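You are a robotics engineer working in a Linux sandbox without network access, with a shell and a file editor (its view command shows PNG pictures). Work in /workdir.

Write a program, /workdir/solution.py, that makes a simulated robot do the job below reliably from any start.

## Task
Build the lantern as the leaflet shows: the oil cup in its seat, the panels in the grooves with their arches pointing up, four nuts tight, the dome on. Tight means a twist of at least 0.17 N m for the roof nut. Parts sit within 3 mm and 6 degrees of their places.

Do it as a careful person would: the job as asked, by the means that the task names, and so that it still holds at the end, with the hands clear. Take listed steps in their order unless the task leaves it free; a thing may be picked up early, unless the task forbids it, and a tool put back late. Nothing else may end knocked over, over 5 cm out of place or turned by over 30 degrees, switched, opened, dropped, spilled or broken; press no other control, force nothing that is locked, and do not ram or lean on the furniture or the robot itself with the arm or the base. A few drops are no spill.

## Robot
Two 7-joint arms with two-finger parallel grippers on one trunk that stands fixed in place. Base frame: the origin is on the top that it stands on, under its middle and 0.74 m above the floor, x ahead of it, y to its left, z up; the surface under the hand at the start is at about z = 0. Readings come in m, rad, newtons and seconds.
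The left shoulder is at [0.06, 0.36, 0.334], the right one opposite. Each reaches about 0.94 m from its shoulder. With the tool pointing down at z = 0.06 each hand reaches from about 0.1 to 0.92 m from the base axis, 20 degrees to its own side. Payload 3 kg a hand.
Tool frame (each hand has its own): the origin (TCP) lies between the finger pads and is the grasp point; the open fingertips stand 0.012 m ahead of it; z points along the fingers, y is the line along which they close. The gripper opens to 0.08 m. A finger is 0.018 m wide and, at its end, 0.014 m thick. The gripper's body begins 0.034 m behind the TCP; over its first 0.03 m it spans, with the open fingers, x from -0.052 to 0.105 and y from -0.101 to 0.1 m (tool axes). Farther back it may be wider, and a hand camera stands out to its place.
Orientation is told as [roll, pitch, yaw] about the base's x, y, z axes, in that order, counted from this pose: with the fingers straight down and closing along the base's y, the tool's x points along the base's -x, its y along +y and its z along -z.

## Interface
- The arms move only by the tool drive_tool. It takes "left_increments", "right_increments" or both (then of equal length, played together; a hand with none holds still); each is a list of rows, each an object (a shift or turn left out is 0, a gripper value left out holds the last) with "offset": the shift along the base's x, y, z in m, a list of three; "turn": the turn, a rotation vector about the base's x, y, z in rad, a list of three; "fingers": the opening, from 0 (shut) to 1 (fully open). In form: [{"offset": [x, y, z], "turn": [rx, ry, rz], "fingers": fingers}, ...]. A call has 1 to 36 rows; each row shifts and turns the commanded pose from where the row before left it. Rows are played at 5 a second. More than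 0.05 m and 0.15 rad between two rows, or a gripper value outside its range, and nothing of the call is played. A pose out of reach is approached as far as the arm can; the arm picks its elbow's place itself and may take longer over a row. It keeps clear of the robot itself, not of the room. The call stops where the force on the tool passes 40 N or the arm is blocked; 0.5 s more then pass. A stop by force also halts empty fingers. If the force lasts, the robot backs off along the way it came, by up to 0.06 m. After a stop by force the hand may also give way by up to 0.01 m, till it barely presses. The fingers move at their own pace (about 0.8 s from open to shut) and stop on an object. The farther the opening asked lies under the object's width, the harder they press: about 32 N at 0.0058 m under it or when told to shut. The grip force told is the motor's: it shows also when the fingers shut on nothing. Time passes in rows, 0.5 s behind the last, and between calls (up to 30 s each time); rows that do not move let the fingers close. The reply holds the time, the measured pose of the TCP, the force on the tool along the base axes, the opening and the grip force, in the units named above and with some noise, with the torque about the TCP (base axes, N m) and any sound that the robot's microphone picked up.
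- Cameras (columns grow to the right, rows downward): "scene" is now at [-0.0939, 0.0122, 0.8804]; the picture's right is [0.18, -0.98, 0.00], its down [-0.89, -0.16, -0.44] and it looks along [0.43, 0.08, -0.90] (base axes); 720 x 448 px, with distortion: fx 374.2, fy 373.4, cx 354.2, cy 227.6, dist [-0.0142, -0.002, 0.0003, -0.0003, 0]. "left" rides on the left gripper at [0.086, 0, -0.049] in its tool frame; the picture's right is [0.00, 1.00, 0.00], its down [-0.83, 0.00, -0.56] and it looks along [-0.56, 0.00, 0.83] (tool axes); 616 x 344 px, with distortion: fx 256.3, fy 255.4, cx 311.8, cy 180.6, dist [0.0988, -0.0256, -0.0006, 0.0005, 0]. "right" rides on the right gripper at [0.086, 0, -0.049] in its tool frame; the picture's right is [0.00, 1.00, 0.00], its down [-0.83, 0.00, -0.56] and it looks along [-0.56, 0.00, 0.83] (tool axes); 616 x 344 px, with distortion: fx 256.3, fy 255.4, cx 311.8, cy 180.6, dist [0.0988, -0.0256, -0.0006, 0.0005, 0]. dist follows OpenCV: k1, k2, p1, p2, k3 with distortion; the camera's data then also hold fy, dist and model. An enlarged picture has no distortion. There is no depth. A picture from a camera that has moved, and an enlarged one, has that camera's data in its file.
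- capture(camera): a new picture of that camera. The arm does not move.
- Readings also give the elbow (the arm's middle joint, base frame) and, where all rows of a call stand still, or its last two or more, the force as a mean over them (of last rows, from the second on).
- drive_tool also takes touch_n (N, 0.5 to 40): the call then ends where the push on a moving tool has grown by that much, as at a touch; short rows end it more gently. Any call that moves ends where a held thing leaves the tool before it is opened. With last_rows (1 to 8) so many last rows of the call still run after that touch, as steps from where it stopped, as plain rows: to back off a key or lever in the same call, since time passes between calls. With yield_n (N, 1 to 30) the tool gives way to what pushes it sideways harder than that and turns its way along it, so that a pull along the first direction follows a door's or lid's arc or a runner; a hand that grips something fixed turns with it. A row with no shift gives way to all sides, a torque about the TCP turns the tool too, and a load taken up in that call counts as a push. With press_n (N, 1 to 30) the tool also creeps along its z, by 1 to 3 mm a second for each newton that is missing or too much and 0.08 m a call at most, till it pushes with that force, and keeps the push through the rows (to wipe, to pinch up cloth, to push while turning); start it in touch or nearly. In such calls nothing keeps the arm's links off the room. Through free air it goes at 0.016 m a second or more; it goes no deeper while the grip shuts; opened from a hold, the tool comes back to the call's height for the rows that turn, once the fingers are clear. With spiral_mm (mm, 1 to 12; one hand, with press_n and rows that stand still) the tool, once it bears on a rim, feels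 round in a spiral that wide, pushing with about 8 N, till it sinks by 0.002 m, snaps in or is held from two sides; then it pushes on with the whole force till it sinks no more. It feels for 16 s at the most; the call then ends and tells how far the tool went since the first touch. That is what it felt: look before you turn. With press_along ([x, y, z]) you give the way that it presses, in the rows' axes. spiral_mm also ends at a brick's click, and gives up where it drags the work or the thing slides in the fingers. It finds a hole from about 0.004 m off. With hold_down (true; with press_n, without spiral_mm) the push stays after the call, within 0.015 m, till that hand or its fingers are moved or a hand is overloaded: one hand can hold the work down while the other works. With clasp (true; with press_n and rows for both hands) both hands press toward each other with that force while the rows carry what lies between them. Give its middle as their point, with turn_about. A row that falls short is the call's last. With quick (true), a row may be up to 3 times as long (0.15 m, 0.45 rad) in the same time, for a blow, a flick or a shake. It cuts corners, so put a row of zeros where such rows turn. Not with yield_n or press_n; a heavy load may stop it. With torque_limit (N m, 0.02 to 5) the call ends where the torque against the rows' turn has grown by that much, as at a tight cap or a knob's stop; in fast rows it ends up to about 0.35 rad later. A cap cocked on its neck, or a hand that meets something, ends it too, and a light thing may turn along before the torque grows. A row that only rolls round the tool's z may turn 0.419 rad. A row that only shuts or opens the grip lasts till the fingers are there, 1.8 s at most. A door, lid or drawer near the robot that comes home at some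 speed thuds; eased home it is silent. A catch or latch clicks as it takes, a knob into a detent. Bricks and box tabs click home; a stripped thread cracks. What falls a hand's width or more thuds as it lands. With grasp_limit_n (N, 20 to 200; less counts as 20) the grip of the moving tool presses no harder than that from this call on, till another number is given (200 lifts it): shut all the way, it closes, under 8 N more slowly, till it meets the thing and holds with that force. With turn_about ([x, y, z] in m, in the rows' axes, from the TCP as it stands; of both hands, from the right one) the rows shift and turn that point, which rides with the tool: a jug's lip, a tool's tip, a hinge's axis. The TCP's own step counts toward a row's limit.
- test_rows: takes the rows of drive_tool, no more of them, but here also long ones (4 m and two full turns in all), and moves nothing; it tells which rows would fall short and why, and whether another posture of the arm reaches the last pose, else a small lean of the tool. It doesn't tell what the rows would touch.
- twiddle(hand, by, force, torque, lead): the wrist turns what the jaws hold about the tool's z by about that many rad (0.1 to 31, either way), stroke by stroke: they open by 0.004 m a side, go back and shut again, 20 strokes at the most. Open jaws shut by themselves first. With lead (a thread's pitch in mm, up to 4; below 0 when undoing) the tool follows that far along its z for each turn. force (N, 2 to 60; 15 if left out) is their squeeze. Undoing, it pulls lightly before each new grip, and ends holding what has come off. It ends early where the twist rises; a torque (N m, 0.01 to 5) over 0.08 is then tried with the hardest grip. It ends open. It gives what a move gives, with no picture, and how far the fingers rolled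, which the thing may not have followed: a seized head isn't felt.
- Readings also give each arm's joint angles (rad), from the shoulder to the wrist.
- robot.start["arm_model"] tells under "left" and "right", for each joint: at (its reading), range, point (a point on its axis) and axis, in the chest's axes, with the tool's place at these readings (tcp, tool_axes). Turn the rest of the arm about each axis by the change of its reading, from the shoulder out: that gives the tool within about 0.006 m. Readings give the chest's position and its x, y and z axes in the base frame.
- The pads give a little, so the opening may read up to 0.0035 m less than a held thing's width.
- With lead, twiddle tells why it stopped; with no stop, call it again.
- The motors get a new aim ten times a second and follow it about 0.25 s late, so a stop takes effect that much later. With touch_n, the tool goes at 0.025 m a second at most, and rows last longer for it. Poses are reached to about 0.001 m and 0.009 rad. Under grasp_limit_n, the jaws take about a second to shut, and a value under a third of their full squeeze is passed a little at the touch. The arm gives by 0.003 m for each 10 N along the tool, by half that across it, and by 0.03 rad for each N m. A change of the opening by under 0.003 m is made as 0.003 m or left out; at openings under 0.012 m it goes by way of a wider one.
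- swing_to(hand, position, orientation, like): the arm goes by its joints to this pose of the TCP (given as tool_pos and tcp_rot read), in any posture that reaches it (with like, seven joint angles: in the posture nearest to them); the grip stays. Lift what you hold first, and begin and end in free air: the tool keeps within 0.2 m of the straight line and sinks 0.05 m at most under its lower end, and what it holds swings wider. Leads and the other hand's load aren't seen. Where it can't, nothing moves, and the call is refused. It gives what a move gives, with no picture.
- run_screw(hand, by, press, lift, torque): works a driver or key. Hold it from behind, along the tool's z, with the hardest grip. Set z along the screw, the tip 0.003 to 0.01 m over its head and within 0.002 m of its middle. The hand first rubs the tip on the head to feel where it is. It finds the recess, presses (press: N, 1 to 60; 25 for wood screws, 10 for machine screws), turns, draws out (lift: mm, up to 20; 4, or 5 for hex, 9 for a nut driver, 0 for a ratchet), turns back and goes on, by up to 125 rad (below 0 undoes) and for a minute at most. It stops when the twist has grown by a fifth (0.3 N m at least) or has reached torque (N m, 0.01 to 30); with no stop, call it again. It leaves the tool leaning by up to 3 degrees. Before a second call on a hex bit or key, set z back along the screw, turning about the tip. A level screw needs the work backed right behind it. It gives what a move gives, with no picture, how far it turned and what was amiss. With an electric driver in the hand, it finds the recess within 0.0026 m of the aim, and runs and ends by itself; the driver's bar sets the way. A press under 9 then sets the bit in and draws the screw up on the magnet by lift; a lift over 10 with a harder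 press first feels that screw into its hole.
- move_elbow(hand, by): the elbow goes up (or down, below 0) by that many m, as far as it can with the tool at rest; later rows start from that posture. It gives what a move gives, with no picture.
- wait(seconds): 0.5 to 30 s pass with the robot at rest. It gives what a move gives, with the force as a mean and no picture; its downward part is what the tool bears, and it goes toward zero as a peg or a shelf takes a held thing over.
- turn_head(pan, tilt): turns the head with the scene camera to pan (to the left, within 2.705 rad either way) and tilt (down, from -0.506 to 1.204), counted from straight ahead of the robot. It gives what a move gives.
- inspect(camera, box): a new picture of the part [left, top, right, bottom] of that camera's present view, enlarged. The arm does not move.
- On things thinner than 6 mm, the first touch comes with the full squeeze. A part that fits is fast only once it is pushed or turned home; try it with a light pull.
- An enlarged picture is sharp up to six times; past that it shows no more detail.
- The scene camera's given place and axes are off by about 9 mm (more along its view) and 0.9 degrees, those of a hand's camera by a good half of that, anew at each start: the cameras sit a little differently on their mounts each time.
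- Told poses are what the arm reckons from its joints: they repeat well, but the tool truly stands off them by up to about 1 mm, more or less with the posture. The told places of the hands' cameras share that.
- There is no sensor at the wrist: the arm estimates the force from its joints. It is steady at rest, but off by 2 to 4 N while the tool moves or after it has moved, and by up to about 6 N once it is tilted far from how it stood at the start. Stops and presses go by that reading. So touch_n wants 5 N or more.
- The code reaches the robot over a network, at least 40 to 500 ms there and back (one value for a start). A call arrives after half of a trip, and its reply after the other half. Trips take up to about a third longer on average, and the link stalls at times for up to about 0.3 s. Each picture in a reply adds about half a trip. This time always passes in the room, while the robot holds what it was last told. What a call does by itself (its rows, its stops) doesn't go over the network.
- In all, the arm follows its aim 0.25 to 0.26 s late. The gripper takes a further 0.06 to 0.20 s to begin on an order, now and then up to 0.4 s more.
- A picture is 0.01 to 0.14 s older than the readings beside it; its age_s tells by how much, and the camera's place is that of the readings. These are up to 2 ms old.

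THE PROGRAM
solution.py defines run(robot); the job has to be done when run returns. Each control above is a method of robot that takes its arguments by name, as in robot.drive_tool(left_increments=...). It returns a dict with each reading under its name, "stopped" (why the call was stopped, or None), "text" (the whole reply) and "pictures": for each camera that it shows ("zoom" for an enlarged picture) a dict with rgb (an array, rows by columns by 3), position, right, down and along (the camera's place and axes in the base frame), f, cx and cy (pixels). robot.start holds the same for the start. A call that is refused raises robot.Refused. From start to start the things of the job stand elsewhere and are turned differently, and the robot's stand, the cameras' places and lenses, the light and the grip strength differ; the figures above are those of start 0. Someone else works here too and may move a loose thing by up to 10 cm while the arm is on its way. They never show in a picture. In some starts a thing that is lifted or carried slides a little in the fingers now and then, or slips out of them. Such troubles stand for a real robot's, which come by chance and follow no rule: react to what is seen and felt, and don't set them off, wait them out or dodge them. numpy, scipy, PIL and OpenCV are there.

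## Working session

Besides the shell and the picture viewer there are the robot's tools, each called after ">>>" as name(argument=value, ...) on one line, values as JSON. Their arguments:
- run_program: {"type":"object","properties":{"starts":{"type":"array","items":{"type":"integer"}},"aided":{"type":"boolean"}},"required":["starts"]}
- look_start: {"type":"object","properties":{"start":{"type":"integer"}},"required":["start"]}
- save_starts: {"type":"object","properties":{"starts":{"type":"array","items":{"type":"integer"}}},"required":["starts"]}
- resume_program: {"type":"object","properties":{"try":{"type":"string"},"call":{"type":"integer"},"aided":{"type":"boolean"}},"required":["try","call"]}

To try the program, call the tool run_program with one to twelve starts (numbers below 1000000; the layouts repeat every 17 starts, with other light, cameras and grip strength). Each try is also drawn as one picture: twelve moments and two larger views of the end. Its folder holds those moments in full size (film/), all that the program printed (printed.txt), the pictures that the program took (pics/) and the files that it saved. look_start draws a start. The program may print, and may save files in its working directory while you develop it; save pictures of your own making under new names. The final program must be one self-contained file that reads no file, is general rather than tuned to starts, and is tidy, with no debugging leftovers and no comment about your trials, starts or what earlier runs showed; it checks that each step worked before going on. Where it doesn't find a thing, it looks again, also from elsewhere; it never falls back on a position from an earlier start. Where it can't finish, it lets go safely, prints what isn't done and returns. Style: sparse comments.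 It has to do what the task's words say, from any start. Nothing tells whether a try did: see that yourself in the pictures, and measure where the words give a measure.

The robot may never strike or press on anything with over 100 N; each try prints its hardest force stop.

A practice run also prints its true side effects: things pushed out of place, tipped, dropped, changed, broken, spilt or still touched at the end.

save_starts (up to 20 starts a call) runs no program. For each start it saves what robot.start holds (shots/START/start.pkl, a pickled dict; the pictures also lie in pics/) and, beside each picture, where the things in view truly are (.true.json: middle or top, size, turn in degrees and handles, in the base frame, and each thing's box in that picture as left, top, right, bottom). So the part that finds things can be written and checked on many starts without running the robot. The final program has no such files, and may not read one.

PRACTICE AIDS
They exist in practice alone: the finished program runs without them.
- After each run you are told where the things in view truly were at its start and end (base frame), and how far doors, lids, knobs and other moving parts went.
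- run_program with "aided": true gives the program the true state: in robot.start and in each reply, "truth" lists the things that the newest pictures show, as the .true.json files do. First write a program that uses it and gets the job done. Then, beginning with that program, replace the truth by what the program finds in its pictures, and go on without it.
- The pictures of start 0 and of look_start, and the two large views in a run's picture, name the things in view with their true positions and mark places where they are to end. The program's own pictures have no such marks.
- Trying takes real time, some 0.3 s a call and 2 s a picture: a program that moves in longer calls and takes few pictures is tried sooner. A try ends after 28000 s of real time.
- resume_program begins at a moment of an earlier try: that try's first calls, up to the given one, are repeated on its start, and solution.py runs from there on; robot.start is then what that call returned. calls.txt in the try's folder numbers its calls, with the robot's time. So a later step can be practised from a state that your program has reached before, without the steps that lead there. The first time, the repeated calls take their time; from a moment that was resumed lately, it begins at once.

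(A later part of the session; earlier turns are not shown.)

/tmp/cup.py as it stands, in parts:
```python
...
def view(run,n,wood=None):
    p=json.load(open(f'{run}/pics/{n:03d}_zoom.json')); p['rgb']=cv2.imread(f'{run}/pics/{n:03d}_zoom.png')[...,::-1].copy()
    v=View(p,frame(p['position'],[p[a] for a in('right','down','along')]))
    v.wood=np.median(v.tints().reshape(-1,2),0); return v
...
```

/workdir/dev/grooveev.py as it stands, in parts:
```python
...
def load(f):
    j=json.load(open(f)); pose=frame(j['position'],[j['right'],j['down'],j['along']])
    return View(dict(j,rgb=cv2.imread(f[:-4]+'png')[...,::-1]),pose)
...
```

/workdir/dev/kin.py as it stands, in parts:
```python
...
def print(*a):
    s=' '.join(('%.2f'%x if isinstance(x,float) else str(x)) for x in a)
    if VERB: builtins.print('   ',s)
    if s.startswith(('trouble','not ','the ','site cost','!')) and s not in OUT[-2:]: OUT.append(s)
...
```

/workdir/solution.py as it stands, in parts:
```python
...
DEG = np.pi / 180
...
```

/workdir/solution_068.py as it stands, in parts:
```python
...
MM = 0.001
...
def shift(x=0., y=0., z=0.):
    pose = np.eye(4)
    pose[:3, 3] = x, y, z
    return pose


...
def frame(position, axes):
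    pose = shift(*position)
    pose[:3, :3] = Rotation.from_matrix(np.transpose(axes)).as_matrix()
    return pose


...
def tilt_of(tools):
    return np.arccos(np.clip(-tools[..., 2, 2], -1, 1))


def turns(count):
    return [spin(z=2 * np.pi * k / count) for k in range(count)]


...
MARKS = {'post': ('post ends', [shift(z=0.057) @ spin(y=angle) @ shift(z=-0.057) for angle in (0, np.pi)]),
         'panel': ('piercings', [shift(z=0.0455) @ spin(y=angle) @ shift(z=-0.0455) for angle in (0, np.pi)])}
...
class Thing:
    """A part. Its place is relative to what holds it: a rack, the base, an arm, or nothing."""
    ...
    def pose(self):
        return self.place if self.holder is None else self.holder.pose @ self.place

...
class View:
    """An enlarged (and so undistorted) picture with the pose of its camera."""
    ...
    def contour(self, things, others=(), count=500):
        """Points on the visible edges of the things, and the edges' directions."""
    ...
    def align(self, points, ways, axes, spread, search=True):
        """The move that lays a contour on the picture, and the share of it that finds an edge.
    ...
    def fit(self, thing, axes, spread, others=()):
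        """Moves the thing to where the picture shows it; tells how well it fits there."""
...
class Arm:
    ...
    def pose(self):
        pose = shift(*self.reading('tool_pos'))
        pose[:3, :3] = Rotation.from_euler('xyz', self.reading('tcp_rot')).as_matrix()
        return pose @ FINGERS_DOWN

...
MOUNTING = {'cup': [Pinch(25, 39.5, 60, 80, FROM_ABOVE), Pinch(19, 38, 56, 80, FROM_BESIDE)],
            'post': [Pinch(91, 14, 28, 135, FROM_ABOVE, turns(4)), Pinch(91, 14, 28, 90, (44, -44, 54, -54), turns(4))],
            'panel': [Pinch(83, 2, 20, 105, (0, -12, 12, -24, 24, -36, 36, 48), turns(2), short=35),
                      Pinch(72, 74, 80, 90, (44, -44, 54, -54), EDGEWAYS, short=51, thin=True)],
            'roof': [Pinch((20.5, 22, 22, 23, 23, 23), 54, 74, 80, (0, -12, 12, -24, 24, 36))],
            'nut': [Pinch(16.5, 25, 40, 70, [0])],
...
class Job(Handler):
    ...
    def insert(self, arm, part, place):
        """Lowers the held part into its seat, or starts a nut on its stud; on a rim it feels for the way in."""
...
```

```bash
cd /workdir; sed -n 130,400p src/f_job.py; sed -n 420,520p src/g_job.py; sed -n 55,70p src/b_shapes.py; ls runs/068_start237/pics | sed -n 540,640p | tr '\n' ' '
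```

```text
                    costs = costs[cheap, None] + later
                    if costs.min() < best.cost:
                        k, seat = np.unravel_index(costs.argmin(), costs.shape)
                        best = Plan(costs.min(), seat, arm, pinch, grasps[chosen[cheap[k]]], postures[cheap[k]])
        return best

    def free_spots(self, thing, count):
        """Roomy places in the middle part of the table, each with a cost."""
        cell = self.cell
        spots = np.stack(np.meshgrid(np.arange(0.22, cell.far - 0.12, 0.02), np.arange(-0.44, 0.45, 0.02), 0), -1)
        spots = spots.reshape(-1, 3)
        boxes = cell.boxes(thing.family()) + self.reserved
        boxes.append((self.base.pose, LANTERN))
        points = apply(LYING[thing.kind] if thing.kind in MARKS else SAME, thing.shape.points)
        room = distance(spots, boxes) - max(norm(points[:, :2], axis=1).max(), 0.018)
        tall = distance(spots + [0, 0, 0.09], [box for box in boxes if box[1][4] > 0.06])
        feet = distance(spots, cell.columns)
        costs = (20 * np.maximum(0.06 - room, 0) + 8 * np.maximum(0.17 - tall, 0) + 8 * np.maximum(0.25 - feet, 0)
                 + norm(spots[:, :2] - MIDDLE, axis=1) + 0.5 * norm(spots[:, :2] - thing.pose[:2, 3], axis=1))
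        costs[(room < 0.008) | (spots[:, 1] < cell.right + 0.1)] = np.inf
        chosen = []
        while len(chosen) < count and np.isfinite(costs.min()):
            chosen.append((shift(*spots[costs.argmin()]), costs.min()))
            costs[norm(spots - chosen[-1][0][:3, 3], axis=1) < 0.07] = np.inf
        if not chosen:
            raise Trouble('there is no free place on the table')
        return chosen

    def table_seats(self, thing, attitude, count=4):
        return [(spot @ yaw @ attitude, cost) for spot, cost in self.free_spots(thing, count) for yaw in turns(12)]

    def mislay(self, thing):
        thing.attach(None, thing.pose)
        for things in (self.cell.things, self.cell.missing):
            things += [thing] * (thing not in things)
        self.unsure.add(thing)
        self.laid = None

    def lose(self, thing, why):
        self.mislay(thing)
        raise Trouble(why)

    def locate(self, arm, view, thing, spread):
        """Measures a thing on the table, as far as the view shows it; if it has gone, it counts as missing."""
        points, before = cloud(thing.family()), thing.pose
        others = [other for other in self.cell.standing() if other not in thing.family()]
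        if np.mean(view.shows(view.project(points)) & ~view.hidden(points, others)) < 0.2:
            return
        spins, rise = not (upright(thing) and thing.kind in ROUND), 0.002 * (not upright(thing))
        axes, tried = shift(*cloud([thing]).mean(0)), []
        for play in (0.002, spread):
            thing.move(before)
            support = view.fit(thing, axes, [play, play, rise, 0, 0, spins * play * 12], self.cell.known())
            tried.append((support + 2 * play, thing.pose))
        support, pose = max(tried, key=lambda entry: entry[0])
        thing.move(shift(z=before[2, 3] - pose[2, 3]) @ pose)
        shown = view.outline(thing.family()) & ~view.outline(view.fingers + arm.load)
        table = view.masks()[1][shown].mean() if shown.any() else 1
        if support < 0.25 or table > (0.45 if thing.kind == 'panel' else 0.3):
            thing.move(before)
            arm.barred += [arm.pose] * (thing.kind in RACKED)
            self.lose(thing, f'the {thing.kind} is not where it was')

    def refine(self, view, thing):
        """Measures a part within the play that its holder leaves it."""
        lean = 0.02 if thing.holder is self.base else 0.1
        play = {'post': [0.001, 0.001, 0, 0.015, 0.015, 0.1], 'panel': [0.002, 0.001, 0, lean, 0.005, 0.02],
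                'roof': [0.002, 0.002, 0, 0, 0, 0.02]}.get(thing.kind, [0.002, 0.002, 0, 0, 0, 0])
        return view.fit(thing, thing.pose, play, self.cell.known())

    def holds(self, arm):
        return abs(arm.opening - arm.width) < min(0.003, 0.6 * arm.width)

    def check_hold(self, arm, thing):
        if not self.holds(arm):
            raise Trouble(f'the {thing.kind} has slipped in the fingers')

    def measure_held(self, arm, view, thing, slides=SLIDES):
        """Measures how a part lies between the pads; a slide is believed only if it fits clearly better."""
        self.check_hold(arm, thing)
        if thing.kind in MARKS:
            thing.attach(arm, squared(thing.place))
        before, known, tried = thing.pose, self.cell.known(), []
        play = [0.0002, 0.0006, 0, 0.008, 0.015, 0.01] if thing.kind in MARKS else [0.001, 0.0006, 0, 0.003, 0.003, 0]
        level = frame(arm.pose[:3, 3], [np.cross(arm.pose[:3, 1], [0, 0, 1]), arm.pose[:3, 1], [0, 0, 1]])
        swivel = 0.14 * (thing.kind == 'post' and thing in self.unsure or arm.pinch.thin)
        for drop, aside, doubt in slides:
            thing.move(shift(z=-drop) @ before)
            if thing.kind in ROUND:
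                support = view.fit(thing, level, [0.0003 + aside, 0.0006, 0.004 * (not aside), 0, 0, 0], known)
            else:
                if doubt:
                    view.fit(thing, level, [aside, 0, 0.004 * (not aside), 0, swivel, 0], known)
                support = view.fit(thing, arm.pose, play, known)
            # Most edges of a post or panel look the same after it has slid down.
            doubt /= 4 if drop and thing.kind in MARKS else 1
            tried.append((support - doubt - 4 * swivel * norm(gap(before, thing.pose)[1]), thing.pose))
        support, pose = max(tried, key=lambda entry: entry[0])
        thing.move(pose if support > 0.25 else before)
        if support <= 0.25:
            raise Trouble(f'the {thing.kind} cannot be made out in the fingers')

    def over(self, thing, goal):
        """The pose from which the open fingers come straight down round a thing."""
        way = unit([0, 0, 1] - goal[2, 1] * goal[:3, 1])
        return shift(*way * np.clip(cloud([thing])[:, 2].max() - goal[2, 3] + 0.022, 0.015, 0.06)) @ goal

    def hover(self, thing, plan):
        """Brings the open hand over a thing."""
        arm, root, planned = plan.arm, thing.holder or thing, thing.pose
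        self.cell.other(arm).park()
        arm.travel(plan.posture)
        self.locate(arm, arm.look(cloud(root.family()), 0.02), root, 0.014)
        if norm(gap(planned, thing.pose)[0]) > 0.01:
            raise Trouble(f'the {thing.kind} stands off the place that was planned for')
        arm.go(self.over(thing, thing.pose @ plan.grasp), opening=plan.pinch.opening)

    def approach(self, thing, plan):
        """Brings the open hand over a thing and measures it from close by."""
        arm, root = plan.arm, thing.holder or thing
        self.hover(thing, plan)
        view = arm.look(cloud([thing]))
        if root is thing:
            self.locate(arm, view, thing, 0.004)
            if thing.kind in MARKS and not upright(thing) and turn_right_way([view], thing, self.cell.known()):
                thing.move(lying(thing, LYING[thing.kind]))
                raise Trouble(f'the {thing.kind} lies the other way round than was planned for')
        elif self.refine(view, thing) < (0.3 if thing in self.unsure or root is self.base else 0.5):
            self.lose(thing, f'the {thing.kind} is not in its place in the {root.kind}')
        if thing.kind == 'post' and upright(thing):
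            self.unsure.discard(thing)
            if find_grooves(view, thing, self.cell.known()):
                raise Trouble('the post has its grooves on other sides than was planned for')

    def reach(self, thing, plan):
        arm, goal = plan.arm, thing.pose @ plan.grasp
        arm.go(shift(*0.7 * gap(goal, self.over(thing, goal))[0]) @ goal)
        deeper = 0.003 * plan.pinch.thin
        if arm.go(shift(z=-deeper) @ goal, step=0.004, touch=7) and gap(goal, arm.pose)[0][2] > 0.002:
            arm.barred.append(goal)
            raise Trouble(f'the hand met something on its way down to the {thing.kind}')

    def take(self, thing, plan):
        arm, pinch = plan.arm, plan.pinch
        self.reach(thing, plan)
        arm.grip(0)
        if arm.opening < 0.001 or pinch.width and abs(arm.opening - pinch.width) > 0.003:
            arm.grip(pinch.opening)
            arm.barred.append(arm.pose)
            raise Trouble(f'the fingers did not close well on the {thing.kind}')
        askew, socketed = gap(inv(plan.grasp), inv(arm.pose) @ thing.pose)[0], thing.holder and thing.kind in MARKS
        thing.attach(arm, shift(askew[0], 0, askew[2]) @ inv(plan.grasp))
        arm.pinch, arm.width, arm.patience = pinch, arm.opening, 3
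        if socketed:
            # A part that leans in its socket would jam and take its holder along.
            pivot = shift(*(thing.pose @ shift(z=0.007))[:3, 3])
            arm.go(pivot @ spin(*np.cross(thing.pose[:3, 2], [0, 0, 1])) @ inv(pivot) @ arm.pose, step=0.003)
        arm.drive([{'offset': [0, 0, 0.002]}] * 2)
        arm.rise(0.016, step=0.005)
        arm.rise(pinch.hover - 0.02, step=0.03)
        self.check_hold(arm, thing)

    def carry(self, arm, thing, seats, sweep=0.):
        """Brings the held thing over the best of the seats and tells which that is."""
        costs, postures = self.placings(arm, thing, arm.pinch, [inv(thing.place)], seats, sweep)
        if not np.isfinite(costs.min()):
            raise Trouble(f'the {thing.kind} cannot be brought to its place as it is held')
        arm.travel(postures[0, costs.argmin()])
        return int(costs.argmin())

    def release(self, arm, thing, holder, place):
        arm.grip(arm.pinch.opening)
        thing.attach(holder, place)
        arm.rise(0.03, step=0.01)
        arm.rise(0.04)

    def set_down(self, arm, thing, seats, rest=None):
        """Puts the held thing on the table. Without a rest pose that it comes to, it has to be looked for."""
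        seat = seats[self.carry(arm, thing, seats)][0]
        arm.go(shift(z=0.03) @ seat @ inv(thing.place))
        if rest is not None:
            self.measure_held(arm, arm.look(cloud([thing]), 0.015), thing)
        arm.go(shift(z=-0.004) @ seat @ inv(thing.place), step=0.002, touch=5)
        self.cell.things += [thing] * (thing not in self.cell.things)
        if rest is None:
            self.mislay(thing)
            self.release(arm, thing, None, thing.pose)
        else:
            self.release(arm, thing, None, levelled(thing.pose, rest))
            self.laid = None if upright(thing) else thing
            self.locate(arm, arm.look(cloud([thing]), 0.02), thing, 0.008)

    def put_away(self, arm, thing):
        """Puts a held thing on the table as it is, or with the hand straightened."""
        straight = spin(*unit(np.cross(arm.pose[:3, 2], [0, 0, -1])) * tilt_of(arm.pose))
        options = [(thing.pose, 0, 0), (straight @ thing.pose, 0.003, 1.5), (straight @ thing.pose, 0.015, 3)]
        seats = [(seat, cost + extra) for pose, up, extra in options
                 for seat, cost in self.table_seats(thing, shift(z=up) @ grounded(thing.kind, pose), 14)]
        self.set_down(arm, thing, seats)

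    def shift_to(self, thing, pinches, seats, rest, limit):
        """Moves a thing to one of these places on the table; False if no arm can at less than this cost."""
        plan = self.choose(thing, pinches, seats, limit=limit)
        if plan.arm:
            self.approach(thing, plan)
            self.take(thing, plan)
            self.set_down(plan.arm, thing, seats, rest)
        return bool(plan.arm)

    def stand_up(self, thing, limit):
        """Sets a part upright in a roomy place; a lying one with the hand tilted one way, then the other."""
        leans = (0,) if upright(thing) or thing.kind != 'nut' else (8, 16)
        stances = {lean: shift(z=8.6 * MM * np.sin(lean * DEG)) @ spin(y=lean * DEG) for lean in leans}
        seats = [(seat, cost + lean / 15) for lean in leans for seat, cost in self.table_seats(thing, stances[lean])]
        return self.shift_to(thing, MOVING[thing.kind], seats, SAME, limit)

    def lay_down(self, thing, limit):
        """Lays a part in a roomy place, turned so that a tilted hand can take it on from there."""
        rest, pinch = LYING[thing.kind], (MOVING if thing.kind in ROUND else MOUNTING)[thing.kind][-1]
        grasps = pinch.grasps(rest, [])[0]
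        grasps = grasps[(tilt_of(grasps) < STEEPEST) & (np.abs((rest @ grasps)[:, 2, 1]) < 0.01)]
        seats, later = self.table_seats(thing, rest, 6), np.inf
        for arm in self.cell.arms:
            costs = self.placings(arm, thing, pinch, grasps, seats)[0]
            if thing.kind == 'panel':
                costs += 0.3 * self.placings(arm, thing, pinch, grasps, *self.vacancies(thing)[1:])[0].min(1)[:, None]
            later = np.minimum(later, costs.min(0))
        seats = [(seat, cost) for (seat, _), cost in zip(seats, later) if np.isfinite(cost)]
        if thing.kind == 'cup':
            # From upside down the hand can't turn it all the way: it tips onto its side when let go.
            seats += [(seat @ inv(rest) @ grounded('cup', spin(y=106 * DEG)), cost + 1) for seat, cost in seats]
        # The seats fit one turn of a round part about its axis; upside down, any turn may be that one.
        poses = [thing.pose]
        if thing.kind in ROUND:
            poses = thing.pose @ turns(8) if thing.pose[2, 2] < -0.95 else [lying(thing, rest)]
        for pose in poses:
            thing.move(pose)
            if seats and self.shift_to(thing, MOVING[thing.kind], seats, rest, limit):
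                return True
        return False

    def fetch(self, thing, limit):
        """Takes a part any way round and puts it in a roomy place."""
        return self.shift_to(thing, [ANYHOW], self.table_seats(thing, grounded(thing.kind, thing.pose)), None, limit)

    def make_room(self, thing):
        """Moves a loose part to a better place or attitude; False if no hand gets at it."""
        return not thing.holder and any(
            thing.kind != 'panel' and self.stand_up(thing, limit)
            or thing.kind in LYING and not upright(thing) and thing is not self.laid and self.lay_down(thing, limit)
            or thing.kind == 'nut' and self.fetch(thing, limit) for limit in (5.3, np.inf))

    def open_ways(self, thing):
        """Short shifts over the table that nothing bars to a thing, those to the most room first."""
        balls, ways = placed(thing.pose, filling(thing)), np.insert(0.06 * circle(16), 2, 0, 1)
        tracks = balls + np.linspace(0, ways, 7, axis=1)[:, :, None]
        room = distance(tracks, self.cell.boxes([thing]) + self.cell.columns).min(2)
        ends = tracks[:, -1].mean(1)
        costs = norm(ends[:, :2] - MIDDLE, axis=1) - 3 * np.minimum(room[:, -1], 0.08) + RANDOM.uniform(0, 0.1, 16)
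        fair = (room.min(1) > min(room[0, 0] - 0.003, 0.02)) & (ends[:, 1] > self.cell.right + 0.06)
        return [ways[k] for k in np.argsort(costs) if fair[k]]

    def rake(self, thing):
        """Pushes a loose part toward open ground with the shut fingers, or draws it with their tips on top of it."""
        balls, body = filling(thing), hand_balls(0)[8:]
        spots, low = placed(thing.pose, balls), cloud([thing])[:, 2].min()
        top = max(spots, key=lambda spot: spot[2] - 2 * norm((spot - spots.mean(0))[:2])) + [0, 0, balls[0, 3]]
        for way, behind in product(self.open_ways(thing), (True, False)[int(top[2] - low < 0.012):]):
            back = behind * (0.025 - ((cloud([thing]) - top) @ unit(way)).min())
            tools = shift(*top - back * unit(way) - [0, 0, behind * (top[2] - low - 0.008)]) @ SHUT.poses
            way = way + back * unit(way) / 2
                    self.unsure.discard(part)
                # The jolt that has tipped one post in its rack may have tipped them all.
                if part.kind == 'post' and racked and norm(turn[:2]) > 0.08:
                    for other in set(holder.load) - self.unsure:
                        self.mislay(other)
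                return True
        return False

    def seek(self, part):
        """Finds a part that has fallen or has been moved."""
        cell, best = self.cell, (0.45, None, None)
        for spot in cell.clues(part):
            views = cell.look_round(spot)
            if not views:
                continue
            self.review(views)
            self.check_posts(views)
            search = Search(views, part, cell.known())
            seats = [holder.pose @ place for holder, place in self.berths(part)]
            seats = [seat for seat in seats if norm(seat[:2, 3] - spot[:2]) < 0.1]
            poses = [(shift(z=up) @ seat, 0.001, 1.3) for seat in seats for up in (0, 0.006)[:1 + (part.kind == 'nut')]]
            poses += [(search.likeliest(seat @ LEANS), 0.002, 1.2) for seat in seats if part.kind in MARKS]
            twins = [apply(other.pose, search.middle) for other in cell.known() if other.kind == part.kind]
            for pose, play, trust in poses + [(pose, 0.002, 1) for pose in search.candidates(spot, cell.boxes())]:
                merit = trust * search.merit(pose, play)
                if merit > best[0] and all(norm(apply(part.pose, search.middle) - twin) > 0.012 for twin in twins):
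                    best = merit, part.pose, search
            if best[0] > 0.65:
                break
        _, pose, search = best
        if search is None:
            raise Trouble(f'the {part.kind} is nowhere to be seen')
        part.move(pose)
        points = apply(pose, search.points + search.middle)
        sunk = height(points, cell.boxes()) - points[:, 2]
        cell.missing.remove(part)
        if not self.dock(part):
            if part.kind in MARKS:
                turn_right_way(search.views, part, cell.known())
            rest = resting(part)
            part.move(shift(z=sunk[sunk < 0.006].max(initial=0)) @ part.pose if rest is None else rest)

    def lift_clear(self, arm):
        """Raises a hand with its part, or without it if that is gone or fast."""
        low = arm.pose[2, 3] < 0.2
        for thing in list(arm.load):
            arm.grip(0)
            if arm.opening < 0.001 or low and not self.withdraw(arm, 0.02):
                self.mislay(thing)
        if not arm.load and arm.reading('grasp_force') > 5:
            arm.grip(arm.opening + 0.008)
        if low:
            arm.rise(min(0.1, 0.22 - arm.pose[2, 3]), step=0.02)
        if not arm.load:
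            arm.grip(0.08)

    def recover(self, keep):
        """Lifts the hands clear, puts down what they should not keep, and finds what is missing."""
        cell = self.cell
        for arm in cell.arms:
            self.lift_clear(arm)
            arm.patience -= 1
            for thing in list(arm.load):
                if thing is not keep or arm.patience < 0 or not self.holds(arm):
                    self.put_away(arm, thing)
        if not set(cell.missing) <= set(self.parts):
            cell.find()
        while cell.missing:
            if cell.missing[0] not in self.parts:
                raise Trouble(f'the {cell.missing[0].kind} is nowhere to be seen')
            self.seek(cell.missing[0])

    def persist(self, action, *arguments):
        """Tries an action till it meets no trouble, putting things right in between."""
        for attempt in range(12):
            try:
                if attempt or self.cell.missing:
                    self.recover(self.due() if action == self.advance else None)
                return action(*arguments)
            except Trouble as trouble:
                print('trouble:', trouble)
        raise Trouble('too many troubles in one step')

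    def due(self):
        """The first part, in the leaflet's order, that is not done."""
        return next((part for part in self.parts if part not in self.done), None)

    def advance(self):
        part = self.due()
        if self.settled(part):
            self.done.add(part)
        elif part in self.leaning and part.holder is self.base:
            self.straighten(part)
        elif part.kind == 'roof' and not self.panels_checked:
            self.check_panels()
        else:
            self.mount(part)

    def build(self):
        steps = dict.fromkeys(self.parts, 0)
        while self.due():
    'base': Shape(slab(oblong(55, 55, 6.4), 2.5, 13),
                  (circle(), [(14.7, 13), (14.7, 18), (12.4, 18), (12.4, 13)], SAME),
                  *[pit(oblong(), 4.75, 13, 10, *corner) for corner in CORNERS],
                  bulk=[(55, 55, 7, 0, 13), (15, 15, 15, 0, 18)]),
    'cup': Shape((circle(), [(0, 0), (8.5, 0), (10.9, 1.6), (10.9, 7.2), (18.7, 13.9), (20, 26.4), (17.7, 26.4),
                             (17, 15)], SAME), bulk=[(20, 20, 20, 0, 30)]),
    'post': Shape(FOOT, slab(GROOVED, 11, 103), STUD, bulk=[(7, 7, 0, 0, 103), (3, 3, 3, 0, 115)]),
    'post ends': Shape(FOOT, STUD),
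    'post top': Shape(slab(GROOVED, 93, 103), STUD),
    'piercings': Shape(*[(DIAMOND, [(1.2, 1.2), (1, 1.2), (1, -1.2), (1.2, -1.2)],
                          shift(6.06 * MM * column, 0, (80 - 8.37 * row) * MM) @ spin(x=90 * DEG))
                         for row, aside in ((6, 4), (7, 3), (8, 2), (8, 4)) for column in (-aside, aside)]),
    'panel': Shape(slab(PANE, -1.2, 1.2, spin(x=90 * DEG)), bulk=[(37, 2, 0, 0, 91)]),
    'roof': Shape(slab(oblong(55, 55, 6.4), 0, 3.2),
                  (circle(32), [(33, 3.2), (27, 9.2), (27, 17.7), (24.8, 17.7), (24.8, 9)], SAME),
                  *[pit(circle(12), 3.85, 3.2, 3, *corner) for corner in CORNERS],
```

```bash
cd /workdir; grep -n "def look" -A32 src/d_arm.py; grep -n "^MOUNTING" -B22 -A12 src/f_job.py; grep -n "class View" -A28 src/c_vision.py; grep -n "def fit" -A25 src/c_vision.py; grep -n "def contour" -A25 src/c_vision.py; ls runs/068_start237/pics | grep -E "^(29[4-8]|33[01]|36[01]|38[89])"; python3 -c "
import json;j=json.load(open([f for f in __import__('glob').glob('runs/068_start237/pics/297*json')][0]));print(j)"; grep -n "def hand_\|def fingers\|def finger" src/*.py
```

```text
135:    def look(self, points=None, margin=0.01):
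136-        """A picture enlarged round the points, or of the whole view."""
137-        size = np.array(self.lens['rgb'].shape[1::-1])
138-        low, high = np.zeros(2), size
139-        if points is not None:
140-            local = apply(inv(self.pose @ self.eye), points)
141-            depth = np.maximum(local[:, 2:], 0.02)
142-            flat = np.vstack([local[:, :2] - margin, local[:, :2] + margin]) / np.vstack([depth, depth])
143-            pixels = flat * self.lens['f'] + [self.lens['cx'], self.lens['cy']]
144-            low, high = np.clip([pixels.min(0), pixels.max(0)], 0, size)
145-            half = size / 2 * np.clip(np.max((high - low) / size), 1 / 6, 1)
146-            middle = np.clip((low + high) / 2, half, size - half)
147-            low, high = middle - half, middle + half
148-        box = [int(round(edge)) for edge in (*low, *high)]
149-        picture = self.cell.call('inspect', camera=self.name, box=box)['pictures']['zoom']
150-        view = View(picture, self.pose @ self.eye)
151-        view.wood = self.wood
152-        view.fingers = [Thing('finger', self.pose @ side @ shift(y=self.opening / 2)) for side in turns(2)]
153-        return view
154-
155-    def calibrate(self):
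156-        """Finds how the camera sits on its mount from its view of the open fingers."""
157-        self.grip(0.08)
158-        edges = np.vstack([PAD_EDGES, PAD_EDGES * [1, -1, 1]])
159-        for _ in range(3):
160-            view = self.look(apply(self.pose, edges).reshape(-1, 3), 0.016)
161-            axes = frame(self.pose[:3, 3], view.pose[:3, :3].T)
162-            for spread in np.outer([1, 1 / 2, 1 / 3], [0.01, 0.01, 0.018, 0.03, 0.03, 0.03]):
163-                move, support = view.align(*view.dots(apply(self.pose, edges), 500), axes, spread)
164-                view.pose = inv(move) @ view.pose
165-            if support > 0.85:
166-                self.eye = inv(self.pose) @ view.pose
167-                return
28-                               for up, lean in np.broadcast(height, leans) for yaw in spins])
29-        self.tips = MM * np.array([(x, side * y, 12) for x in (-9, 9) for side in (-1, 1)
30-                                   for y in (width / 2, opening / 2 + 12)])
31-
32-    def grasps(self, pose, boxes):
33-        """Tool poses in the part's frame, raised till the fingertips clear what is under them, and their costs."""
34-        tools = pose @ self.poses
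35-        tips = placed(tools, self.tips)
36-        lift = np.maximum(height(tips, boxes) + self.clearance - tips[..., 2], 0).max(1)
37-        depth = np.abs(tools[:, 2, :3]) @ [0.009, 0, 0.012 - self.back]
38-        tools[:, 2, 3] += lift
39-        fair = (tilt_of(tools) < STEEPEST) & (lift < depth - self.bite)
40-        return inv(pose) @ tools[fair], (1.2 * tilt_of(tools) + 5 * np.abs(tools[:, 2, 1]))[fair]
41-
42-    def descents(self, goals, sweep=0.):
43-        """Key poses of the way down to each goal, from the goal up."""
44-        twists = [goals @ spin(z=angle) for angle in (-sweep, sweep) if sweep]
45-        return np.stack(twists + [shift(z=self.hover * part) @ goals for part in (0, 0.25, 0.6, 1)], 1)
46-
47-
48-# The pinches that a part can be mounted with, and further ones to move it with.
49-# A panel slides the last of its way by itself: held down there, it would lever the posts over.
50:MOUNTING = {'cup': [Pinch(25, 39.5, 60, 80, FROM_ABOVE), Pinch(19, 38, 56, 80, FROM_BESIDE)],
51-            'post': [Pinch(91, 14, 28, 135, FROM_ABOVE, turns(4)), Pinch(91, 14, 28, 90, (44, -44, 54, -54), turns(4))],
52-            'panel': [Pinch(83, 2, 20, 105, (0, -12, 12, -24, 24, -36, 36, 48), turns(2), short=35),
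53-                      Pinch(72, 74, 80, 90, (44, -44, 54, -54), EDGEWAYS, short=51, thin=True)],
54-            'roof': [Pinch((20.5, 22, 22, 23, 23, 23), 54, 74, 80, (0, -12, 12, -24, 24, 36))],
55-            'nut': [Pinch(16.5, 25, 40, 70, [0])],
56-            'dome': [Pinch(66, 15, 36, 70, FROM_ABOVE), Pinch(23, 57, 76, 80, FROM_BESIDE)]}
57-MOVING = {**MOUNTING,
58-          'post': MOUNTING['post'] + [Pinch(at, 14, 26, 70, FROM_BESIDE[2:-2], turns(4)) for at in (57, 25, 91)],
59-          'panel': [Pinch(at, 74, 80, 70, (48, -48, 62, -62, 118, -118, 132, -132), EDGEWAYS, thin=True)
60-                    for at in (45, 18, 74)],
61-          'nut': [Pinch(16.5, 25, 40, 70, FROM_ABOVE), Pinch(14.5, 25, 38, 70, FROM_BESIDE, back=6)]}
62-ANYHOW = Pinch(0, 0, 48, 60, FROM_ABOVE)
22:class View:
23-    """An enlarged (and so undistorted) picture with the pose of its camera."""
24-
25-    def __init__(self, picture, pose):
26-        self.pose, self.focal = pose, picture['f']
27-        self.centre = np.array([picture['cx'], picture['cy']]) - 0.5
28-        self.size = np.array(picture['rgb'].shape[1::-1])
29-        self.rgb = picture['rgb'].astype(np.float32)
30-        self.image = np.sqrt(blur(self.rgb, 0.8) + 8)
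31-        self.fingers, self.wood, self.grains = [], np.zeros(2), {}
32-
33-    def project(self, points):
34-        local = (points - self.pose[:3, 3]) @ self.pose[:3, :3]
35-        return local[..., :2] / np.maximum(local[..., 2:], 0.01) * self.focal + self.centre
36-
37-    def ground(self, pixels, z=0.):
38-        rays = np.insert((pixels - self.centre) / self.focal, 2, 1, -1) @ self.pose[:3, :3].T
39-        return self.pose[:3, 3] + rays * (z - self.pose[2, 3]) / np.minimum(rays[..., 2:], -1e-3)
40-
41-    def shows(self, pixels, border=4):
42-        return np.all((pixels > border) & (pixels < self.size - 1 - border), -1)
43-
44-    def scale(self, point):
45-        """Pixels to the metre at that point."""
46-        return self.focal / max((point - self.pose[:3, 3]) @ self.pose[:3, 2], 0.01)
47-
48-    def outline(self, things, scale=1., pad=0):
49-        """Mask of what the things cover."""
50-        mask = np.zeros(np.round(self.size[::-1] * scale).astype(int) + 2 * pad, np.uint8)
174:    def fit(self, thing, axes, spread, others=()):
175-        """Moves the thing to where the picture shows it; tells how well it fits there."""
176-        things = [member for member in thing.family() if member is thing or thing.kind != 'panel rack']
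177-        others = [other for other in {*others, *thing.family()} if other not in things]
178-        for search in (True, False):
179-            move, support = self.align(*self.contour(things, others), axes, np.array(spread), search)
180-            thing.move(move @ thing.pose)
181-            axes = move @ axes
182-        return support
183-
184-    def evidence(self, known):
185-        """1 where the picture shows a part that is not a known one, -1 where the table, else 0."""
186-        brass, table = self.masks()
187-        margin = 2 + 0.003 * self.scale(self.ground(self.size / 2))
188-        return (brass & ~grow(self.outline(known), margin)) - table.astype(np.float32) * ~self.outline(self.fingers)
189-
190-    def blobs(self, known):
191-        """Bounds, middle and size in square metres of the unexplained things on the table."""
192-        evidence = self.evidence(known)
193-        count, labels, stats, middles = cv2.connectedComponentsWithStats(grow(evidence > 0, 1).astype(np.uint8))
194-        for label in 1 + np.argsort(-stats[1:, 4]):
195-            area = stats[label, 4] / self.scale(self.ground(middles[label], 0.015)) ** 2
196-            around = grow(labels == label, 6) & ~grow(labels == label, 2) if area > 2e-4 else None
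197-            if around is not None and np.mean(evidence[around] < 0) > 0.35:
198-                yield np.array([stats[label, :2], stats[label, :2] + stats[label, 2:4]]), middles[label], area
199-
92:    def contour(self, things, others=(), count=500):
93-        """Points on the visible edges of the things, and the edges' directions."""
94-        ends = []
95-        for thing in things:
96-            pose, edges = thing.pose, thing.shape.edges
97-            sight = apply(inv(pose), self.pose[:3, 3]) - edges[:, 0]
98-            front = np.einsum('ekd,ed->ek', edges[:, 2:], sight) > 0
99-            ends.append(apply(pose, edges[np.where(thing.shape.sharp, front.any(1), front.sum(1) == 1), :2]))
100-        points, ways = self.dots(np.vstack(ends), 4 * count)
101-        seen = np.flatnonzero(~self.hidden(points, list(things) + list(others)))
102-        seen = seen[::len(seen) // count + 1]
103-        return points[seen], ways[seen]
104-
105-    def dots(self, ends, count):
106-        lengths = norm(np.diff(self.project(ends), axis=1)[:, 0], axis=1).clip(1e-6, 2000)
107-        index, part = spread_over(lengths, int(lengths.sum() / 2.5))
108-        start, end = ends[index].swapaxes(0, 1)
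109-        points = start + part[:, None] * (end - start)
110-        keep = np.flatnonzero(self.shows(self.project(points)))
111-        keep = keep[::len(keep) // count + 1]
112-        return points[keep], unit(end - start)[keep]
113-
114-    def motion(self, points, ways, axes, spread):
115-        """Pixels, edge normals and how the pixels move with each of the six freedoms."""
116-        pixels, local = self.project(points), apply(inv(axes), points)
117-        moves = [np.tile(axis, (len(points), 1)) for axis in np.eye(3)] + [np.cross(axis, local) for axis in np.eye(3)]
296_zoom.json
296_zoom.png
297_zoom.json
297_zoom.png
330_zoom.json
330_zoom.png
331_zoom.json
331_zoom.png
360_zoom.json
360_zoom.png
361_zoom.json
361_zoom.png
388_zoom.json
388_zoom.png
389_zoom.json
389_zoom.png
{'position': [0.3962, -0.0952, 0.1065], 'right': [-0.8364, -0.5481, -0.0009], 'down': [-0.1898, 0.2881, 0.9386], 'along': [-0.5142, 0.7852, -0.345], 'f': 570.8, 'cx': 324.3, 'cy': 358.9, 'age_s': 0.037}
src/d_arm.py:10:def hand_balls(opening):
src/f_job.py:77:    def hand_of(self, thing):
```

```bash
cd /workdir; cat > dev/wayev.py <<'EOF'
import sys,json,glob,os,numpy as np,cv2
os.environ['OMP_NUM_THREADS']='1'
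sys.path.insert(0,'/workdir')
from solution_068 import *
from multiprocessing import Pool
EYE=frame([0.086,0,-0.049],[[0,1,0],[-0.829,0,-0.559],[-0.559,0,0.829]])
def load(f):
    j=json.load(open(f)); pose=frame(j['position'],[j['right'],j['down'],j['along']])
    return View(dict(j,rgb=cv2.imread(f[:-4]+'png')[...,::-1]),pose)
G=np.concatenate([p.poses for p in MOUNTING['post']])
def votes(view,thing):
    kind,flips=MARKS['post']; out=[]
    for flip in flips:
        marks=Thing(kind,thing.pose@flip)
        points,ways=view.contour([marks],[thing])
        s=view.align(points,ways,marks.pose,MM*np.array([0.5,0.5,1,0,0,0]))[1]
        out.append((round(float(s),2),len(points),(s-0.33)*np.clip(len(points)/70-0.5,0,1)))
    return out
def one(f):
    j=json.load(open(f)); pose=frame(j['position'],[j['right'],j['down'],j['along']])
    tool=pose@inv(EYE); P=tool@inv(G)
    ok=(P[:,2,2]>0.995)&(abs(P[:,2,3]-0.026)<0.006)
    if not ok.any(): return
    v=load(f); v.fingers=[Thing('finger',tool@s@shift(y=0.007)) for s in turns(2)]
    best=(0,None)
    for p in P[ok][:4]:
        t=Thing('post',p)
        v.fit(t,tool,[0.005,0.005,0.004,0.02,0.03,0.02]); s=v.fit(t,tool,[0.001,0.001,0.001,0.008,0.015,0.01])
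        if s>best[0]: best=(s,t)
    if best[0]<0.4: return
    w=votes(v,best[1])
    return f[5:-10],round(best[0],2),round(float(np.degrees(tilt_of(tool)))),w[0][:2],w[1][:2],round(0.02+w[0][2]-w[1][2],2)
if __name__=='__main__':
    F=sorted(f for r in sys.argv[1:] for f in glob.glob(r+'/pics/*_zoom.json'))
    R=[r for r in Pool(os.cpu_count()).map(one,F,20) if r]
    R.sort(key=lambda r:r[-1]); print(len(R))
    for r in R[:25]: print(*r)
    print('tilted'); 
    for r in R:
        if r[2]>40: print(*r)
    print(np.percentile([r[-1] for r in R],[5,10,25,50]))
EOF
nproc; time python3 dev/wayev.py runs/068_start* runs/067_start* runs/066_start* runs/065_start*
```

```text
2
241
068_start237/pics/297 0.75 36 (0.19, 62) (0.0, 11) -0.03
065_start224/pics/215 0.89 12 (0.0, 12) (0.0, 0) 0.02
065_start224/pics/244 0.91 0 (0.0, 10) (0.0, 0) 0.02
065_start224/pics/245 0.81 0 (0.79, 32) (0.0, 0) 0.02
065_start224/pics/272 0.86 0 (0.0, 10) (0.0, 0) 0.02
065_start224/pics/273 0.83 0 (0.75, 32) (0.0, 0) 0.02
065_start224/pics/299 0.81 24 (0.0, 16) (0.0, 20) 0.02
065_start224/pics/300 0.89 24 (0.0, 22) (0.0, 0) 0.02
065_start224/pics/400 0.49 1 (0.0, 18) (0.0, 0) 0.02
065_start225/pics/258 0.86 11 (0.0, 22) (0.0, 22) 0.02
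065_start225/pics/259 0.93 11 (0.87, 30) (0.0, 0) 0.02
065_start225/pics/287 0.94 12 (0.0, 15) (0.0, 0) 0.02
065_start225/pics/316 0.91 1 (0.0, 11) (0.0, 2) 0.02
065_start225/pics/344 0.88 0 (0.0, 11) (0.0, 2) 0.02
065_start225/pics/390 0.68 1 (0.0, 16) (0.0, 0) 0.02
065_start225/pics/447 0.45 12 (0.0, 16) (0.0, 0) 0.02
065_start226/pics/279 0.92 1 (0.0, 10) (0.0, 0) 0.02
065_start226/pics/280 0.79 1 (0.77, 32) (0.0, 0) 0.02
065_start226/pics/305 0.91 12 (0.0, 13) (0.0, 1) 0.02
065_start226/pics/333 0.85 0 (0.0, 10) (0.0, 0) 0.02
065_start226/pics/334 0.79 0 (0.06, 31) (0.0, 0) 0.02
065_start226/pics/342 0.86 0 (0.0, 10) (0.0, 0) 0.02
065_start226/pics/343 0.83 0 (0.22, 31) (0.0, 0) 0.02
065_start226/pics/352 0.84 0 (0.0, 10) (0.0, 3) 0.02
065_start226/pics/353 0.8 0 (0.13, 31) (0.0, 0) 0.02
tilted
068_start236/pics/361 0.79 54 (0.87, 51) (0.0, 12) 0.14
065_start235/pics/255 0.68 54 (0.56, 71) (0.27, 152) 0.2
068_start239/pics/286 0.66 46 (0.4, 69) (0.16, 188) 0.22
068_start239/pics/285 0.7 46 (0.51, 71) (0.21, 99) 0.23
065_start235/pics/256 0.67 54 (0.54, 114) (0.27, 223) 0.29
068_start236/pics/362 0.76 54 (0.72, 118) (0.0, 19) 0.41
[0.02 0.02 0.02 0.02]
real	1m49.464s
user	3m35.010s
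sys	0m1.100s
```

```bash
cd /workdir; cmp solution.py solution_068.py && echo same; cat > dev/wayev2.py <<'EOF'
import sys,pickle
sys.path.insert(0,'/workdir/dev')
from wayev import *
def two(f):
    j=json.load(open(f)); pose=frame(j['position'],[j['right'],j['down'],j['along']])
    tool=pose@inv(EYE); P=tool@inv(G)
    ok=(P[:,2,2]>0.995)&(abs(P[:,2,3]-0.026)<0.006)
    if not ok.any() or tilt_of(tool)<20*DEG: return
    v=load(f); v.fingers=[Thing('finger',tool@s@shift(y=0.007)) for s in turns(2)]
    best=(0,None)
    for p in P[ok][:4]:
        t=Thing('post',p)
        v.fit(t,tool,[0.005,0.005,0.004,0.02,0.03,0.02]); s=v.fit(t,tool,[0.001,0.001,0.001,0.008,0.015,0.01])
        if s>best[0]: best=(s,t)
    if best[0]<0.4: return
    out=[]
    for flip in MARKS['post'][1]:
        T=best[1].pose@flip; marks=Thing('post ends',T)
        points,ways=v.contour([marks],[Thing('post',T)])
        s=v.align(points,ways,T,MM*np.array([0.5,0.5,1,0,0,0]))[1]
        out.append((round(float(s),2),len(points)))
    w=votes(v,best[1])
    return f[5:-10],round(best[0],2),round(float(np.degrees(tilt_of(tool)))),out,'old',w[0][:2],w[1][:2],round(0.02+w[0][2]-w[1][2],2)
F=sorted(f for r in sys.argv[1:] for f in glob.glob(r+'/pics/*_zoom.json'))
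for r in Pool(2).map(two,F,20):
    if r: print(*r)
EOF
time timeout 100 python3 dev/wayev2.py runs/068_start* runs/067_start* runs/066_start* runs/065_start*
```

```text
same
065_start224/pics/299 0.78 24 [(0.0, 19), (0.0, 22)] old (0.0, 19) (0.0, 22) 0.02
065_start224/pics/300 0.89 24 [(0.0, 22), (0.0, 2)] old (0.0, 22) (0.0, 0) 0.02
065_start226/pics/400 0.85 24 [(0.0, 13), (0.0, 4)] old (0.0, 13) (0.0, 1) 0.02
065_start226/pics/401 0.89 24 [(0.0, 22), (0.0, 4)] old (0.0, 22) (0.0, 0) 0.02
065_start227/pics/322 0.84 24 [(0.0, 6), (0.0, 12)] old (0.0, 6) (0.0, 12) 0.02
065_start227/pics/323 0.82 24 [(0.0, 24), (0.0, 4)] old (0.0, 24) (0.0, 0) 0.02
065_start227/pics/349 0.81 24 [(0.0, 12), (0.0, 16)] old (0.0, 12) (0.0, 16) 0.02
065_start227/pics/350 0.9 24 [(0.0, 23), (0.0, 0)] old (0.0, 23) (0.0, 0) 0.02
065_start229/pics/461 0.91 24 [(0.0, 11), (0.0, 1)] old (0.0, 11) (0.0, 0) 0.02
065_start229/pics/462 0.92 24 [(0.0, 22), (0.0, 2)] old (0.0, 22) (0.0, 0) 0.02
065_start232/pics/329 0.74 35 [(0.0, 9), (0.14, 44)] old (0.0, 9) (0.16, 44) 0.04
065_start232/pics/330 0.7 35 [(0.0, 0), (0.0, 0)] old (0.0, 0) (0.0, 0) 0.02
065_start234/pics/197 0.57 36 [(0.52, 100), (0.24, 168)] old (0.52, 100) (0.24, 168) 0.29
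065_start234/pics/198 0.75 36 [(0.0, 0), (0.0, 0)] old (0.0, 0) (0.0, 0) 0.02
065_start234/pics/225 0.69 36 [(0.65, 76), (0.22, 127)] old (0.64, 76) (0.22, 127) 0.31
065_start234/pics/226 0.82 36 [(0.0, 0), (0.0, 0)] old (0.0, 0) (0.0, 0) 0.02
065_start235/pics/255 0.68 54 [(0.56, 71), (0.27, 152)] old (0.56, 71) (0.27, 152) 0.2
065_start235/pics/256 0.48 54 [(0.54, 115), (0.27, 223)] old (0.54, 115) (0.27, 223) 0.3
065_start235/pics/281 0.89 36 [(0.0, 0), (0.0, 7)] old (0.0, 0) (0.0, 7) 0.02
065_start235/pics/282 0.92 36 [(0.0, 0), (0.0, 0)] old (0.0, 0) (0.0, 0) 0.02
068_start236/pics/361 0.78 54 [(0.87, 51), (0.32, 32)] old (0.87, 51) (0.0, 12) 0.14
068_start236/pics/362 0.76 54 [(0.72, 117), (0.24, 77)] old (0.72, 117) (0.0, 19) 0.41
068_start237/pics/296 0.85 36 [(0.0, 29), (0.0, 20)] old (0.0, 29) (0.0, 6) 0.02
068_start237/pics/297 0.75 36 [(0.18, 62), (0.83, 43)] old (0.19, 62) (0.0, 11) -0.03
068_start237/pics/330 0.84 24 [(0.0, 16), (0.0, 12)] old (0.0, 16) (0.0, 2) 0.02
068_start237/pics/331 0.84 24 [(0.66, 40), (0.24, 30)] old (0.66, 40) (0.0, 5) 0.04
068_start238/pics/348 0.4 24 [(0.0, 20), (0.0, 14)] old (0.0, 20) (0.0, 3) 0.02
068_start239/pics/229 0.77 24 [(0.0, 17), (0.0, 13)] old (0.0, 17) (0.0, 2) 0.02
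068_start239/pics/230 0.9 24 [(0.9, 40), (0.2, 30)] old (0.9, 40) (0.0, 6) 0.06
068_start239/pics/256 0.69 36 [(0.45, 47), (0.09, 115)] old (0.45, 47) (0.09, 115) 0.28
068_start239/pics/257 0.82 36 [(0.0, 0), (0.0, 0)] old (0.0, 0) (0.0, 0) 0.02
068_start239/pics/285 0.7 46 [(0.52, 69), (0.22, 100)] old (0.52, 69) (0.22, 100) 0.22
068_start239/pics/286 0.65 46 [(0.4, 69), (0.17, 188)] old (0.4, 69) (0.16, 188) 0.22
068_start239/pics/312 0.79 35 [(0.0, 25), (0.13, 67)] old (0.0, 25) (0.13, 67) 0.11
068_start239/pics/313 0.87 35 [(0.0, 0), (0.0, 0)] old (0.0, 0) (0.0, 0) 0.02
068_start239/pics/439 0.43 24 [(0.0, 19), (0.0, 15)] old (0.0, 19) (0.0, 3) 0.02
068_start243/pics/387 0.57 24 [(0.0, 12), (0.0, 2)] old (0.0, 12) (0.0, 1) 0.02
068_start243/pics/388 0.42 24 [(0.0, 19), (0.0, 0)] old (0.0, 19) (0.0, 0) 0.02
068_start246/pics/432 0.86 36 [(0.0, 29), (0.0, 21)] old (0.0, 29) (0.0, 6) 0.02
068_start246/pics/433 0.75 36 [(0.7, 63), (0.36, 46)] old (0.7, 63) (0.0, 12) 0.17
real	0m18.831s
user	0m35.505s
sys	0m0.521s
```

```bash
cd /workdir; cmp solution.py solution_068.py && echo "identical to validated build"; python3 -c "import solution; print(callable(solution.run))"; echo "leftovers:"; grep -nE "# dev|truth|open\(|imread|imwrite|pickle|np\.load|np\.save" solution.py; echo "imports:"; grep -nE "^(import|from) " solution.py; echo "prints:"; grep -n "print(" solution.py
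```

```text
identical to validated build
True
leftovers:
imports:
6:from collections import namedtuple
7:from itertools import product
9:import cv2
10:import numpy as np
11:from numpy.linalg import inv, norm
12:from scipy.sparse.csgraph import dijkstra
13:from scipy.spatial import ConvexHull
14:from scipy.spatial.distance import cdist
15:from scipy.spatial.transform import Rotation
prints:
2072:                print('trouble:', trouble)
2108:                print(f'the {arm.name} hand stays where it is:', trouble)
2118:        print('not finished:', trouble)
2123:            print(f'not done: a {part.kind} is not', 'tight' if loose else 'in its place')
```

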